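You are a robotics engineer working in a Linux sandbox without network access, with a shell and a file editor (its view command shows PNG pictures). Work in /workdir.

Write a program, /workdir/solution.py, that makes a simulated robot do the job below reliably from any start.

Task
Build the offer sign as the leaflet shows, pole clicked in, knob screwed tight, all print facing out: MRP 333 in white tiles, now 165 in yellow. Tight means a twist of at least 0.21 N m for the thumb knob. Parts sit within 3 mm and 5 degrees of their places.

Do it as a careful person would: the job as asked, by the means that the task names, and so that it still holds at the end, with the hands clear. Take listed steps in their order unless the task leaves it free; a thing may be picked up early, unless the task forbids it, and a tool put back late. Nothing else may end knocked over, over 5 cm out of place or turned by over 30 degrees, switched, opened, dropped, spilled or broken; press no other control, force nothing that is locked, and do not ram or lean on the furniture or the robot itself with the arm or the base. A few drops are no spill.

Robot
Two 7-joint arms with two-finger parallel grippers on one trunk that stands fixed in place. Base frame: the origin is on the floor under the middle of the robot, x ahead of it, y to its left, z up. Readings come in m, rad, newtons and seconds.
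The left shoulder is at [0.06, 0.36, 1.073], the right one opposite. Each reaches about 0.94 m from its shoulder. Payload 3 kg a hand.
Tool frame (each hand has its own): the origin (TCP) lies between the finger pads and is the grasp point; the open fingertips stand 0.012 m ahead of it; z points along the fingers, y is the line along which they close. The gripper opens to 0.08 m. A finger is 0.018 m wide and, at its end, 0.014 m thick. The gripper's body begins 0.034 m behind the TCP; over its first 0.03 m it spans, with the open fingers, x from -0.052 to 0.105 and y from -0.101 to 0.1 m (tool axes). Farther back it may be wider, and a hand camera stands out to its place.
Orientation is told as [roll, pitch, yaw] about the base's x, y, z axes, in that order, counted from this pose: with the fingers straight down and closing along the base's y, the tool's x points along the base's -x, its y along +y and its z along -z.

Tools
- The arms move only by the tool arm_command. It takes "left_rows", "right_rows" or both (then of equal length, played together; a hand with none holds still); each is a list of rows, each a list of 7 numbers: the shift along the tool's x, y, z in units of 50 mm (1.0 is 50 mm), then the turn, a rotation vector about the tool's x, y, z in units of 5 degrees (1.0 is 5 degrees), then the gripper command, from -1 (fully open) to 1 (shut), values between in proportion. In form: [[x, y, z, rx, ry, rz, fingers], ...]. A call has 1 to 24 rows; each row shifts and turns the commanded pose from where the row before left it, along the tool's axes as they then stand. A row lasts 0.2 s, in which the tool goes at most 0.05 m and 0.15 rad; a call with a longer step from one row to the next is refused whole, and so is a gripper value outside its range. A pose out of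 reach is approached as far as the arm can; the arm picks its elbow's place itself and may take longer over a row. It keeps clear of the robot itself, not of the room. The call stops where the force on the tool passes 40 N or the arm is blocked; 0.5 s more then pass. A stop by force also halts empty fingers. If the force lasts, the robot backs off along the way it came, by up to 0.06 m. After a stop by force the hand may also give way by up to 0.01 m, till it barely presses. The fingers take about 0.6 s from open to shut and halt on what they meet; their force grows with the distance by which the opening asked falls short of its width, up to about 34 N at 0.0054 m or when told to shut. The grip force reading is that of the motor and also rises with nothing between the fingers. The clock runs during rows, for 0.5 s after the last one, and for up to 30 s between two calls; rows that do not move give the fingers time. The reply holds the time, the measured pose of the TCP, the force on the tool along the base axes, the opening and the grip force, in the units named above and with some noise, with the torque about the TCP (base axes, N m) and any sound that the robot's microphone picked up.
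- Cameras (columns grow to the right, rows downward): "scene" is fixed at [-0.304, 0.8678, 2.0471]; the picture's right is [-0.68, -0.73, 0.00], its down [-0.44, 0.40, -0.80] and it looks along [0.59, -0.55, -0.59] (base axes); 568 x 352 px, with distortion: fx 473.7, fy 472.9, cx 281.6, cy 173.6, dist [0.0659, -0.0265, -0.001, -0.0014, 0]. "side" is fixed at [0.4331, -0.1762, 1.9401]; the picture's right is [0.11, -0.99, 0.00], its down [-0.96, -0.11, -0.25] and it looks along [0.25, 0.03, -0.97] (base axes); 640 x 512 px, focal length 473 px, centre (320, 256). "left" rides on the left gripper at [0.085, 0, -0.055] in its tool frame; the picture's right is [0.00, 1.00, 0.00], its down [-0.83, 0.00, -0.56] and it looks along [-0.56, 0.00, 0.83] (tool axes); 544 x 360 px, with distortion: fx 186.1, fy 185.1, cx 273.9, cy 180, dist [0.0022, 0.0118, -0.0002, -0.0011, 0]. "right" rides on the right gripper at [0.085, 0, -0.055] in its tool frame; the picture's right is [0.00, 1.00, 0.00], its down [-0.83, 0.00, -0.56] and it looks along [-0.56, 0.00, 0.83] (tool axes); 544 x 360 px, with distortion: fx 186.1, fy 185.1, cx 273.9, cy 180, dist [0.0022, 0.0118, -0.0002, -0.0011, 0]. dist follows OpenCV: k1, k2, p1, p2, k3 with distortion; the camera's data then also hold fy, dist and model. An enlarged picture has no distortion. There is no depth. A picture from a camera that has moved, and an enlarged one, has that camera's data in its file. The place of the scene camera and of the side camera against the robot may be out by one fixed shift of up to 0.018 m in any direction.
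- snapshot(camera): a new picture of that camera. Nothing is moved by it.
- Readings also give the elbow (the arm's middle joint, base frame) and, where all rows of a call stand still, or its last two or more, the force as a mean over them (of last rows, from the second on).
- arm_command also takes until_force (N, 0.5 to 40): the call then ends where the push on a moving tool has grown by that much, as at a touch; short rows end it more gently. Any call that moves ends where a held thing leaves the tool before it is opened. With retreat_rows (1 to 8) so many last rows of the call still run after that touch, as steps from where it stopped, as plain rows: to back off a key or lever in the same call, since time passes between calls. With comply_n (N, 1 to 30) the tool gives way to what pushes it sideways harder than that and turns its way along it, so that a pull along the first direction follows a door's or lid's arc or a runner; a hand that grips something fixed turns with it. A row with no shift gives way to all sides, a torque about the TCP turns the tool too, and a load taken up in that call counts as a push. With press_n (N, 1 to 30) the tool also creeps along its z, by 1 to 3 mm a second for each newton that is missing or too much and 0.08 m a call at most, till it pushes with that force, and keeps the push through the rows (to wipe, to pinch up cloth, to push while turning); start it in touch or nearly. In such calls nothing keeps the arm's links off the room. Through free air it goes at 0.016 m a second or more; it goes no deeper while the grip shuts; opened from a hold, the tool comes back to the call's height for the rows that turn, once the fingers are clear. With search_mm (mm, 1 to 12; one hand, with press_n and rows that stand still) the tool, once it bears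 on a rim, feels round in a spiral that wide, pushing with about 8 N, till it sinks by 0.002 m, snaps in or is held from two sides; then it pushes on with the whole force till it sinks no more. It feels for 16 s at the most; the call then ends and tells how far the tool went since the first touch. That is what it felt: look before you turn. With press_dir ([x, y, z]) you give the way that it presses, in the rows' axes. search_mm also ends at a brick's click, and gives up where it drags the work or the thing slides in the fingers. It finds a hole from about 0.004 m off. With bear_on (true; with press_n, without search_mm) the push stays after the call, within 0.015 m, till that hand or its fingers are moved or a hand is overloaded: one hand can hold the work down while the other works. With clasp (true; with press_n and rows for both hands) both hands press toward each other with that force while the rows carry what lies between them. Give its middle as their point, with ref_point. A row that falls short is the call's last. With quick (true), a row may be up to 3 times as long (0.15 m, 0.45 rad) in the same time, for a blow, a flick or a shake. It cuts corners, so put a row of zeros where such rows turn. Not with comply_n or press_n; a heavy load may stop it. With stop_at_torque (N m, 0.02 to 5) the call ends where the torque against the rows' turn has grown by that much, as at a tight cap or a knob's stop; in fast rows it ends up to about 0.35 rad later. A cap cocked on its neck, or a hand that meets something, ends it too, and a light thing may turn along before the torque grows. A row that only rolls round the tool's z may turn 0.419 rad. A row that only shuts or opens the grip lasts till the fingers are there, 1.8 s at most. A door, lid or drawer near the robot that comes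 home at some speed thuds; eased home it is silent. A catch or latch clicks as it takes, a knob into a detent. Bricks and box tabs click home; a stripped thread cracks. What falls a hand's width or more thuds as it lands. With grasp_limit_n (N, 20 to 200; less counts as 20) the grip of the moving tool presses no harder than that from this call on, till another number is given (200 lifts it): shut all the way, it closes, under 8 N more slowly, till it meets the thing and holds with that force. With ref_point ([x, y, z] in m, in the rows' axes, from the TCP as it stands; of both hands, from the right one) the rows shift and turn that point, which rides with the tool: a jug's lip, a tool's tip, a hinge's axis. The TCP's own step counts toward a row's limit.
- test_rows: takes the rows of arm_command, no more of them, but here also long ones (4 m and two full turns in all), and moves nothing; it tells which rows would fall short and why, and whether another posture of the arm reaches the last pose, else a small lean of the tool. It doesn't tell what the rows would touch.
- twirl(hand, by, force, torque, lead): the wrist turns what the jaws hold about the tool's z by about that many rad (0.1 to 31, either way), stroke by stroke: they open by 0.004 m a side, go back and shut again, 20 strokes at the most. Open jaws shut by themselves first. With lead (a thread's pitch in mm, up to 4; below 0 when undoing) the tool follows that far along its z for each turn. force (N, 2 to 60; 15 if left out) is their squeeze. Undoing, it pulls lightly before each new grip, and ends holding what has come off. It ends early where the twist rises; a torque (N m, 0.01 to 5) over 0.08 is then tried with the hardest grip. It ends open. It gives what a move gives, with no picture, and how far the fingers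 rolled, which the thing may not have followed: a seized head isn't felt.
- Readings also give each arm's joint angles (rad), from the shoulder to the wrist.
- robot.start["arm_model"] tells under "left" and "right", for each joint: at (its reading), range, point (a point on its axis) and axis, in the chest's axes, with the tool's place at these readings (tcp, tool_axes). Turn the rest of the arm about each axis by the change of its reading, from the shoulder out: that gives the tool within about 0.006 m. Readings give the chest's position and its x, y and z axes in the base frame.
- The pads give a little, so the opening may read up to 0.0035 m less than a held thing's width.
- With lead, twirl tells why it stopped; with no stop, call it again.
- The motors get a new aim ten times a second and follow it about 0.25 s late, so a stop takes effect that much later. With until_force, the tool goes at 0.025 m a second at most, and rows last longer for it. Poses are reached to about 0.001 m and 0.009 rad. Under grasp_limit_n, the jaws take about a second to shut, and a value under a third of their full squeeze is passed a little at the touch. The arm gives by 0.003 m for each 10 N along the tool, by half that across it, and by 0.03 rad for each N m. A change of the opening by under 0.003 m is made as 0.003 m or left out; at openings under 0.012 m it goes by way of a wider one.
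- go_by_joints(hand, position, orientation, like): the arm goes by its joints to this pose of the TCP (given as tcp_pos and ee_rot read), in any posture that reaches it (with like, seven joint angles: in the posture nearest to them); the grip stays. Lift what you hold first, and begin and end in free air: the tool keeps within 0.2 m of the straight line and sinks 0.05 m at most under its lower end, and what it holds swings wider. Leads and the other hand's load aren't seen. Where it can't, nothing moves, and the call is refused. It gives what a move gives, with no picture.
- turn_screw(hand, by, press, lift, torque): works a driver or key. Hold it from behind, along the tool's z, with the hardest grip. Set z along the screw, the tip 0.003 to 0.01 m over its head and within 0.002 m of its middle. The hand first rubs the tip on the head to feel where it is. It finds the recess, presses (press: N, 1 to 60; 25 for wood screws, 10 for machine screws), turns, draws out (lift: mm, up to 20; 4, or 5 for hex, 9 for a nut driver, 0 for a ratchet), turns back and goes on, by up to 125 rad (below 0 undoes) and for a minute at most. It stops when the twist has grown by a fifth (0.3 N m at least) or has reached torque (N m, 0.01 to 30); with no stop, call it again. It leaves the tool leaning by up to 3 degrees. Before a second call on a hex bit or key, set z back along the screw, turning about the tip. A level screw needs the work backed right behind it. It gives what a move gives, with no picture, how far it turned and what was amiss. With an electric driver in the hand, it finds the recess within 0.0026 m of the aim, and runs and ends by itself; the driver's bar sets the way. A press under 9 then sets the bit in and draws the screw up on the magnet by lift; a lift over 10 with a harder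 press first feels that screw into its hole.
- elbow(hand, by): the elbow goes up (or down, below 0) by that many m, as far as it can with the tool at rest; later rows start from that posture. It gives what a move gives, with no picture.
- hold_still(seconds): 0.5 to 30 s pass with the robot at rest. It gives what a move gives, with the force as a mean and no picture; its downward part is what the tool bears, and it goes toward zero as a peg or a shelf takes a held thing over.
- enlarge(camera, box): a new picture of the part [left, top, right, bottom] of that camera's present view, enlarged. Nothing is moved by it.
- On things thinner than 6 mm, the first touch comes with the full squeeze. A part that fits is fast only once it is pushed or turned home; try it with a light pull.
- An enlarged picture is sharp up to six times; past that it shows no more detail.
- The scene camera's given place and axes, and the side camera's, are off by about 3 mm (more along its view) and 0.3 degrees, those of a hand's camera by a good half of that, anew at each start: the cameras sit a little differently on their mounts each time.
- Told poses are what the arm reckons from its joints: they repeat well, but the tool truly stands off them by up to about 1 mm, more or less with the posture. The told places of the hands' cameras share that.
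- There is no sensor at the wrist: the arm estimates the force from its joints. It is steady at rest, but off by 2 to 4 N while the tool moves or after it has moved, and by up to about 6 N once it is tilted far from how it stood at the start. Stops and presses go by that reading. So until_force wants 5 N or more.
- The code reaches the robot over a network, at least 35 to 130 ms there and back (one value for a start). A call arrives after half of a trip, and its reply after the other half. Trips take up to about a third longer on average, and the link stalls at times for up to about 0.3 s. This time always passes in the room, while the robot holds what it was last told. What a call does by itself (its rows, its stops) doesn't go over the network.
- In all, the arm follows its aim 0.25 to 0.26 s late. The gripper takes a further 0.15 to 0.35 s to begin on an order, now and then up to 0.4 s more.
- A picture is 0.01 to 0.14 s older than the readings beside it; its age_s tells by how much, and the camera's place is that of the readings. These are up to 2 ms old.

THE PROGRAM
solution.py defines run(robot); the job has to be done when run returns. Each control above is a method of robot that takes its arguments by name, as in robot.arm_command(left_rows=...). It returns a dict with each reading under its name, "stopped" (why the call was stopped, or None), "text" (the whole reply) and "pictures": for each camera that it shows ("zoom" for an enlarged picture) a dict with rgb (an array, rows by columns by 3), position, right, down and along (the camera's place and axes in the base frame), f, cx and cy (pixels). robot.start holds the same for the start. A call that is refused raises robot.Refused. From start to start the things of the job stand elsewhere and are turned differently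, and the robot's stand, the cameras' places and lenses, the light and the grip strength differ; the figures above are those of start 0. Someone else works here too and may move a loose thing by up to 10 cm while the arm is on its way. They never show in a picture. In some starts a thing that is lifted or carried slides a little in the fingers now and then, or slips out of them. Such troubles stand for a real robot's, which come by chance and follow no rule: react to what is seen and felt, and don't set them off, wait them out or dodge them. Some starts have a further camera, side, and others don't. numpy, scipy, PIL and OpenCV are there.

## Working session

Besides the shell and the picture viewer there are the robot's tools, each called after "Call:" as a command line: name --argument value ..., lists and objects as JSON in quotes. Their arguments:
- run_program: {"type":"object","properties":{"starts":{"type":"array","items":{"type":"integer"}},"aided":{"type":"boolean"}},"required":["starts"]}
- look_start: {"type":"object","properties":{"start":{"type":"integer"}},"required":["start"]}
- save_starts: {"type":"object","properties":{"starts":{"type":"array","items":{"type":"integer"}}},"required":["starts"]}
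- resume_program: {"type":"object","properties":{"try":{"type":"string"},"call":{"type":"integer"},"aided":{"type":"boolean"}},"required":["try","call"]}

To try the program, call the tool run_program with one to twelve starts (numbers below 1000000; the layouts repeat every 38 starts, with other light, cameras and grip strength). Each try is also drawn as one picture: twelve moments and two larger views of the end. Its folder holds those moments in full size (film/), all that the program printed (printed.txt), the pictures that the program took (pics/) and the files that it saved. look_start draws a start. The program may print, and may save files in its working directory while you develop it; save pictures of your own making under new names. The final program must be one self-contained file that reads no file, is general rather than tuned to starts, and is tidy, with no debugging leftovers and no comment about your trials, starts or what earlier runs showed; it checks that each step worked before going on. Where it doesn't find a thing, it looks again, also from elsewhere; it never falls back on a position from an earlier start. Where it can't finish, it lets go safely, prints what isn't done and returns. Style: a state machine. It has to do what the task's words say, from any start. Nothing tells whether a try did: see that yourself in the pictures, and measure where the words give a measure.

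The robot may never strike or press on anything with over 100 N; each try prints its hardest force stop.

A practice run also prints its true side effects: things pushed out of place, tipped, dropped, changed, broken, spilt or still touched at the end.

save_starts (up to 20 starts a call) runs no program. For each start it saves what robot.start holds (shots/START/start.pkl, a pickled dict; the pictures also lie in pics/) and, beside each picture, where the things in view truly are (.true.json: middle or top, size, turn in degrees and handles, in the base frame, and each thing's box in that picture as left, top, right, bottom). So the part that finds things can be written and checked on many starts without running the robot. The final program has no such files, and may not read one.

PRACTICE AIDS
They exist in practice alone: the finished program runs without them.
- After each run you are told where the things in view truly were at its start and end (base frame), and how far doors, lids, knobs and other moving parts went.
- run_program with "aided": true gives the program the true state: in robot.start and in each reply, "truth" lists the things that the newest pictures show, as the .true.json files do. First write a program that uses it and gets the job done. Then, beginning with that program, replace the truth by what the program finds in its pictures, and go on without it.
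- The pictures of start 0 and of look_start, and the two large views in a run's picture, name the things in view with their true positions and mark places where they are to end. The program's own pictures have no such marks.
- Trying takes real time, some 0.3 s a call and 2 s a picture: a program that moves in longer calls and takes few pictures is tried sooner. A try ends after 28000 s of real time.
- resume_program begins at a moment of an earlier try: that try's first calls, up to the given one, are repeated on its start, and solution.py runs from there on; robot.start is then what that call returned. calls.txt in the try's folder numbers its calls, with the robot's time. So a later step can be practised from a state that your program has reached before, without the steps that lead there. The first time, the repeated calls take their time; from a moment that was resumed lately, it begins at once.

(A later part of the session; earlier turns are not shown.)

View /workdir/v/a.png

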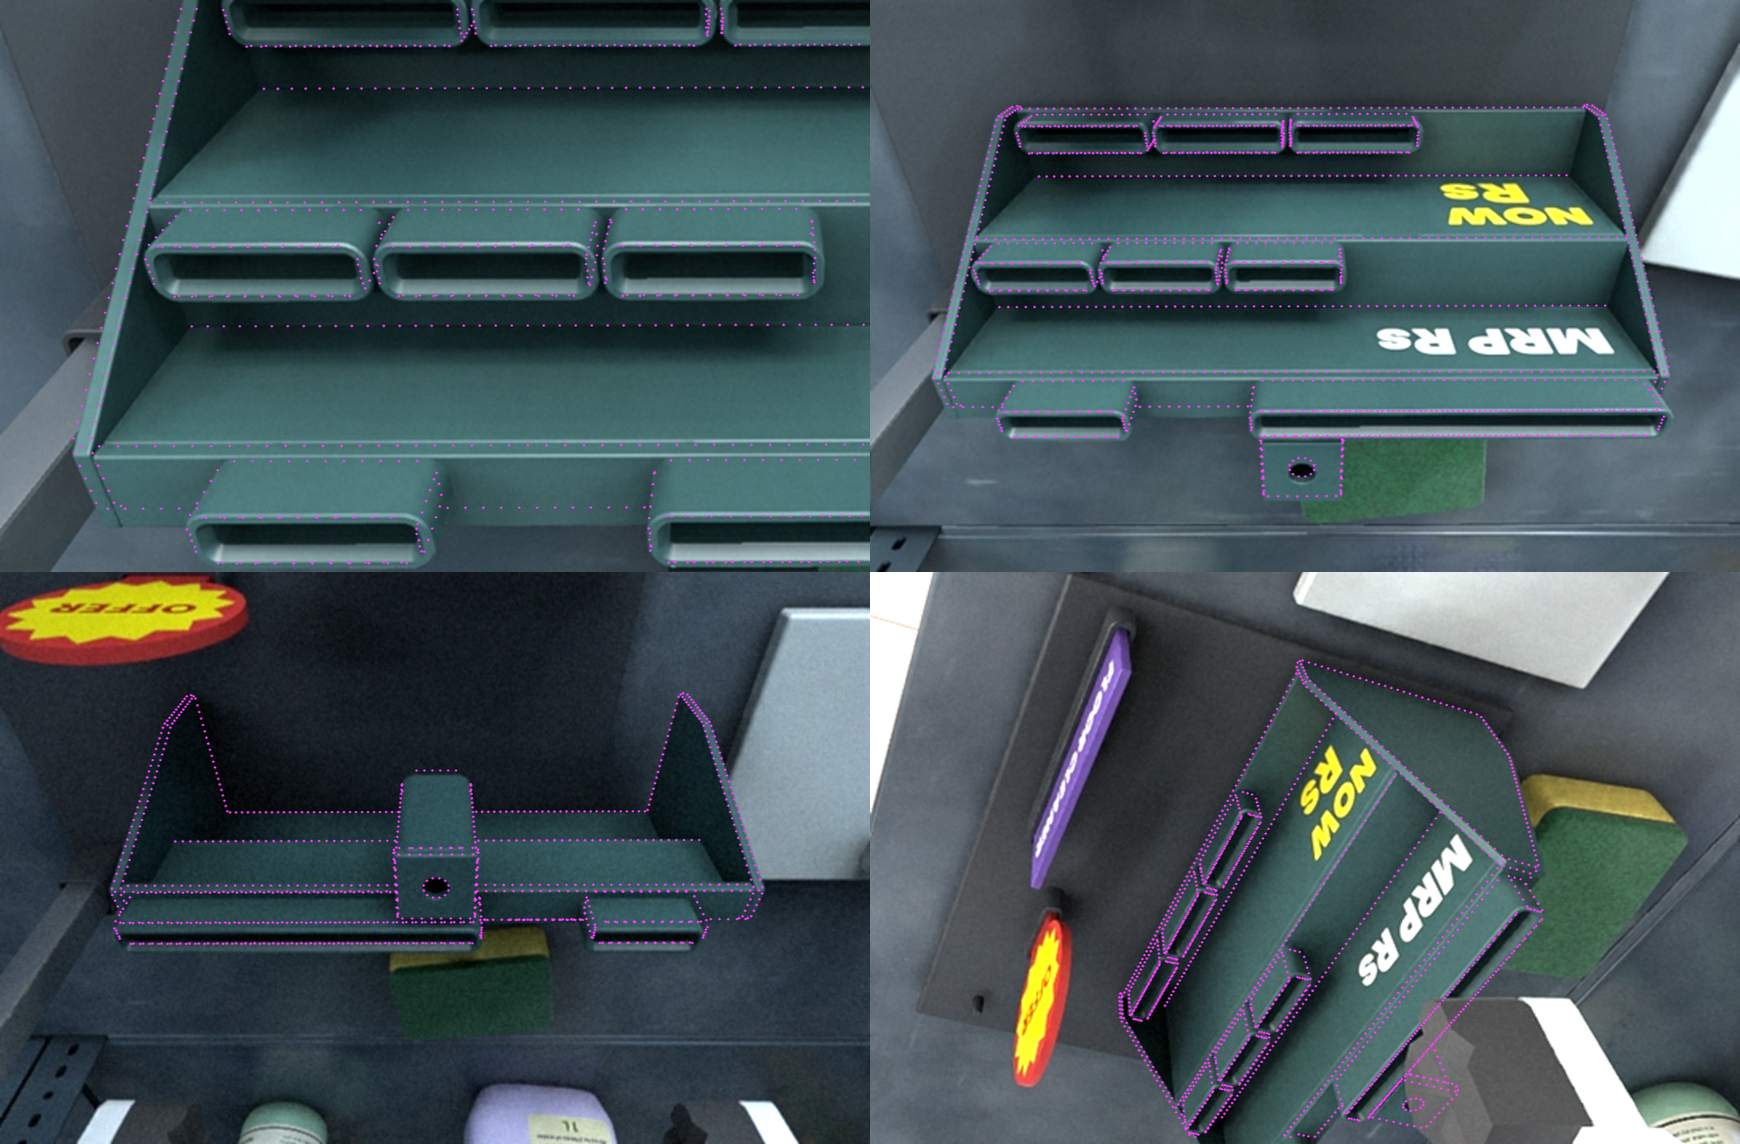

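```bash
cd /workdir && ls -la . src dev runs && cat src/00_head.py src/10_geometry.py src/20_shape.py
```

```text
.:
total 56
drwxr-xr-x  9 agent agent 4096 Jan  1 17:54 .
drwxr-xr-x 22 root  root  4096 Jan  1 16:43 ..
drwxr-xr-x  2 agent agent 4096 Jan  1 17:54 dev
-rw-r--r--  1 agent agent  843 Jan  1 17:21 mont.py
drwxr-xr-x  2 agent agent 4096 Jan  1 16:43 pics
drwxr-xr-x 10 agent agent 4096 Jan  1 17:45 runs
drwxr-xr-x 40 agent agent 4096 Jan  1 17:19 shots
-rw-r--r--  1 agent agent 5375 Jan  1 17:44 solution.py
drwxr-xr-x  2 agent agent 4096 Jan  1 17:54 src
drwxr-xr-x  3 agent agent 4096 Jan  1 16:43 start0
-rw-r--r--  1 agent agent 1049 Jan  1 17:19 tab.py
drwxr-xr-x  2 agent agent 4096 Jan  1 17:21 v

dev:
total 48
drwxr-xr-x 2 agent agent 4096 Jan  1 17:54 .
drwxr-xr-x 9 agent agent 4096 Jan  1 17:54 ..
-rw-r--r-- 1 agent agent 1062 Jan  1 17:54 core.py
-rw-r--r-- 1 agent agent  892 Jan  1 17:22 e1.py
-rw-r--r-- 1 agent agent 1706 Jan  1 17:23 e2.py
-rw-r--r-- 1 agent agent 1394 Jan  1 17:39 e3.py
-rw-r--r-- 1 agent agent 2384 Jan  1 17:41 e4.py
-rw-r--r-- 1 agent agent 1758 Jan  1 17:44 e5.py
-rw-r--r-- 1 agent agent 5415 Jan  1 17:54 fitmodels.py
-rw-r--r-- 1 agent agent  662 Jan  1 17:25 geo.py
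-rw-r--r-- 1 agent agent 3617 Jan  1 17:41 lib0.py

runs:
total 40
drwxr-xr-x 10 agent agent 4096 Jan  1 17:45 .
drwxr-xr-x  9 agent agent 4096 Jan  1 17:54 ..
drwxr-xr-x  3 agent agent 4096 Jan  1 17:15 002_start1
drwxr-xr-x  4 agent agent 4096 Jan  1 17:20 004_start0
drwxr-xr-x  4 agent agent 4096 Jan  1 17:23 005_start0
drwxr-xr-x  4 agent agent 4096 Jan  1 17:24 006_start34
drwxr-xr-x  4 agent agent 4096 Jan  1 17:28 007_start21
drwxr-xr-x  4 agent agent 4096 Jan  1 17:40 008_start21
drwxr-xr-x  4 agent agent 4096 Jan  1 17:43 009_start21
drwxr-xr-x  4 agent agent 4096 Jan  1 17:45 010_start21

src:
total 40
drwxr-xr-x 2 agent agent  4096 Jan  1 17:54 .
drwxr-xr-x 9 agent agent  4096 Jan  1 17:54 ..
-rw-r--r-- 1 agent agent   260 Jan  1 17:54 00_head.py
-rw-r--r-- 1 agent agent  2137 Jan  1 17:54 10_geometry.py
-rw-r--r-- 1 agent agent  7172 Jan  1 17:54 20_shape.py
-rw-r--r-- 1 agent agent 13886 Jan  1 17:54 40_vision.py
"""Builds the offer sign as its leaflet shows."""

import math
from collections import namedtuple
from functools import cached_property, lru_cache

import cv2
import numpy as np
from scipy.spatial import ConvexHull
from scipy.spatial.transform import Rotation


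# ---------------------------------------------------------------------------
# Geometry.  A pose is a 4x4 matrix.  Lengths are in m, but shapes are drawn in mm.
# ---------------------------------------------------------------------------

MM = 1e-3
DEG = math.pi / 180
EX, EY, EZ = np.eye(3)


def shift(x=0.0, y=0.0, z=0.0):
    pose = np.eye(4)
    pose[:3, 3] = x, y, z
    return pose


def turn(axis, angle=1.0):
    pose = np.eye(4)
    pose[:3, :3] = cv2.Rodrigues(np.asarray(axis, float) * angle)[0]
    return pose


def invert(pose):
    inverse = np.eye(4)
    inverse[:3, :3] = pose[:3, :3].T
    inverse[:3, 3] = -pose[:3, :3].T @ pose[:3, 3]
    return inverse


def carry(pose, points):
    return np.asarray(points, float) @ pose[:3, :3].T + pose[:3, 3]


def unit(vectors):
    vectors = np.asarray(vectors, float)
    return vectors / np.maximum(np.linalg.norm(vectors, axis=-1, keepdims=True), 1e-12)


def rotation_between(start, end):
    """Rotation vector, in base axes, that turns one pose into the other."""
    return Rotation.from_matrix(end[:3, :3] @ start[:3, :3].T).as_rotvec()


def angle_between(start, end):
    return float(np.linalg.norm(rotation_between(start, end)))


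def distance(start, end):
    return float(np.linalg.norm(start[:3, 3] - end[:3, 3]))


def nudged(pose, move=(0, 0, 0), rotation=(0, 0, 0)):
    """The pose moved along, and turned in place about, the base axes."""
    result = turn(rotation) @ pose
    result[:3, 3] = pose[:3, 3] + move
    return result


def raised(pose, height):
    return nudged(pose, (0, 0, height))


def between(start, end, share):
    return nudged(start, (end[:3, 3] - start[:3, 3]) * share, rotation_between(start, end) * share)


def standing(position, heading):
    """Pose of an upright part.  With heading 0 its print faces the robot."""
    return shift(*position) @ turn(EZ, heading - math.pi / 2)


def heading_of(pose):
    return math.atan2(pose[0, 0], -pose[1, 0])


def tilt_of(pose):
    return math.acos(min(1.0, max(-1.0, pose[2, 2])))


def wrapped(angle, period=2 * math.pi):
    return (angle + period / 2) % period - period / 2


# ---------------------------------------------------------------------------
# Shapes: edges to be matched with pictures, coloured skin, and convex solids
# that hide things from a camera and stand in the way of a hand.
# ---------------------------------------------------------------------------

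class Solid:
    """A convex body given by its corners."""

    def __init__(self, corners):
        self.corners = np.asarray(corners, float)
        planes = np.unique(np.round(ConvexHull(self.corners).equations, 7), axis=0)
        self.normals, self.offsets = planes[:, :3], -planes[:, 3]

    def depth(self, points):
        """How far each point lies outside (a lower bound); below 0 inside."""
        return (points @ self.normals.T - self.offsets).max(axis=1)

    def hides(self, eye, points, shrink=0.35 * MM):
        """Which of the points have this body between them and the eye."""
        room = self.offsets - shrink - points @ self.normals.T
        rate = (eye - points) @ self.normals.T
        rate[np.abs(rate) < 1e-12] = 1e-12
        reach = room / rate
        enter = np.where(rate < 0, reach, 0.0).max(axis=1)
        leave = np.where(rate > 0, reach, 1.0).min(axis=1)
        return enter < leave


class Shape:
    """A part's model.  x points to its right, y to its back and z up; drawn in mm."""

    def __init__(self, spacing=3.0):
        self.spacing = spacing
        self.points, self.tangents, self.radii = np.zeros((0, 3)), np.zeros((0, 3)), np.zeros(0)
        self.skin, self.solids = {}, []

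    def _add_edge(self, points, tangents, radius=0.0):
        self.points = np.vstack([self.points, np.asarray(points) * MM])
        self.tangents = np.vstack([self.tangents, np.broadcast_to(tangents, np.shape(points))])
        self.radii = np.append(self.radii, np.full(len(points), radius * MM))

    def line(self, start, end, radius=0.0):
        """A straight edge; with a radius, the two outlines of a rod about it."""
        start, end = np.array(start, float), np.array(end, float)
        count = int(np.linalg.norm(end - start) / self.spacing + 0.987)
        points = start + np.outer((np.arange(count) + 0.5) / count, end - start)
        for side in ((radius, -radius) if radius else (0.0,)):
            self._add_edge(points, unit(end - start), side)

    def ring(self, centre, radius, axis=2, count=None):
        count = count or max(10, int(2 * math.pi * radius / self.spacing + 0.987))
        angles = (np.arange(count) + 0.5) * 2 * math.pi / count
        spokes = np.insert(np.c_[np.cos(angles), np.sin(angles)], axis, 0.0, axis=1)
        self._add_edge(np.array(centre) + radius * spokes, np.cross(np.eye(3)[axis], spokes))

    def rectangle(self, centre, half_x, half_y, corner=0.0):
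        """The straight sides of a level rectangle with rounded corners."""
        x, y, z = centre
        for side in (-1, 1):
            self.line((x - half_x + corner, y + side * half_y, z), (x + half_x - corner, y + side * half_y, z))
            self.line((x + side * half_x, y - half_y + corner, z), (x + side * half_x, y + half_y - corner, z))

    def prism(self, polygon, axis, low, high, edges=True):
        ends = [np.insert(np.array(polygon, float), axis, level, axis=1) for level in (low, high)]
        self.solids.append(Solid(np.vstack(ends) * MM))
        if edges:
            for index in range(len(polygon)):
                self.line(ends[0][index], ends[1][index])
                for end in ends:
                    self.line(end[index - 1], end[index])

    def box(self, xs, ys, zs, edges=True):
        corners = [(xs[0], ys[0]), (xs[1], ys[0]), (xs[1], ys[1]), (xs[0], ys[1])]
        self.prism(corners, 2, *zs, edges=edges)

    def cylinder(self, centre, radius, low, high, axis=2):
        angles = np.arange(24) * math.pi / 12
        self.prism(np.array(centre) + radius * np.c_[np.cos(angles), np.sin(angles)], axis, low, high, edges=False)
        ends = [np.insert(np.array(centre, float), axis, level) for level in (low, high)]
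        self.line(*ends, radius=radius)
        for end in ends:
            self.ring(end, radius, axis)

    def post(self, centre, half_x, half_y, corner, low, high):
        """An upright bar with rounded corners."""
        x, y = centre
        polygon = []
        for quarter, (side_x, side_y) in enumerate(((1, 1), (-1, 1), (-1, -1), (1, -1))):
            axis = (x + side_x * (half_x - corner), y + side_y * (half_y - corner))
            self.line((*axis, low), (*axis, high), radius=corner)
            for angle in (quarter + np.array([0, 0.5, 1])) * math.pi / 2:
                polygon.append((axis[0] + corner * math.cos(angle), axis[1] + corner * math.sin(angle)))
        self.prism(polygon, 2, low, high, edges=False)
        for level in (low, high):
            self.rectangle((x, y, level), half_x, half_y, corner * 0.7)

    def paint(self, colour, xs, ys, zs, counts=(5, 1, 5)):
        """Marks a patch of the surface as having a colour."""
        grid = np.meshgrid(*[np.linspace(*span, count) for span, count in zip((xs, ys, zs), counts)])
        points = np.stack(grid, axis=-1).reshape(-1, 3) * MM
        self.skin[colour] = np.vstack([self.skin.get(colour, np.zeros((0, 3))), points])

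    def add(self, other, pose):
        self.points = np.vstack([self.points, carry(pose, other.points)])
        self.tangents = np.vstack([self.tangents, other.tangents @ pose[:3, :3].T])
        self.radii = np.append(self.radii, other.radii)
        self.solids += [Solid(carry(pose, solid.corners)) for solid in other.solids]
        for colour, points in other.skin.items():
            self.skin[colour] = np.vstack([self.skin.get(colour, np.zeros((0, 3))), carry(pose, points)])
        return self

    @cached_property
    def corners(self):
        return np.vstack([solid.corners for solid in self.solids])

    @cached_property
    def middle(self):
        return (self.corners.min(axis=0) + self.corners.max(axis=0)) / 2

    @cached_property
    def size(self):
        """Radius of a ball about the middle that holds the shape."""
        return float(np.linalg.norm(self.corners - self.middle, axis=1).max())

    def hides(self, pose, eye, points):
        back = invert(pose)
        eye, points = carry(back, eye), carry(back, points)
        hidden = np.zeros(len(points), bool)
        for solid in self.solids:
            hidden |= solid.hides(eye, points)
        return hidden

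    def depth(self, pose, points):
        points = carry(invert(pose), points)
        return np.min([solid.depth(points) for solid in self.solids], axis=0)

    def outline(self, pose, eye):
        """Edge points and tangents in the base frame; those of rods depend on the eye."""
        points, tangents = carry(pose, self.points), self.tangents @ pose[:3, :3].T
        sight = eye - points
        sight -= tangents * np.sum(sight * tangents, axis=1, keepdims=True)
        sine = self.radii / np.maximum(np.linalg.norm(sight, axis=1), 0.02)
        spokes = np.cross(tangents, unit(sight)) * np.sqrt(1 - sine ** 2)[:, None] + unit(sight) * sine[:, None]
        return points + self.radii[:, None] * spokes, tangents
```

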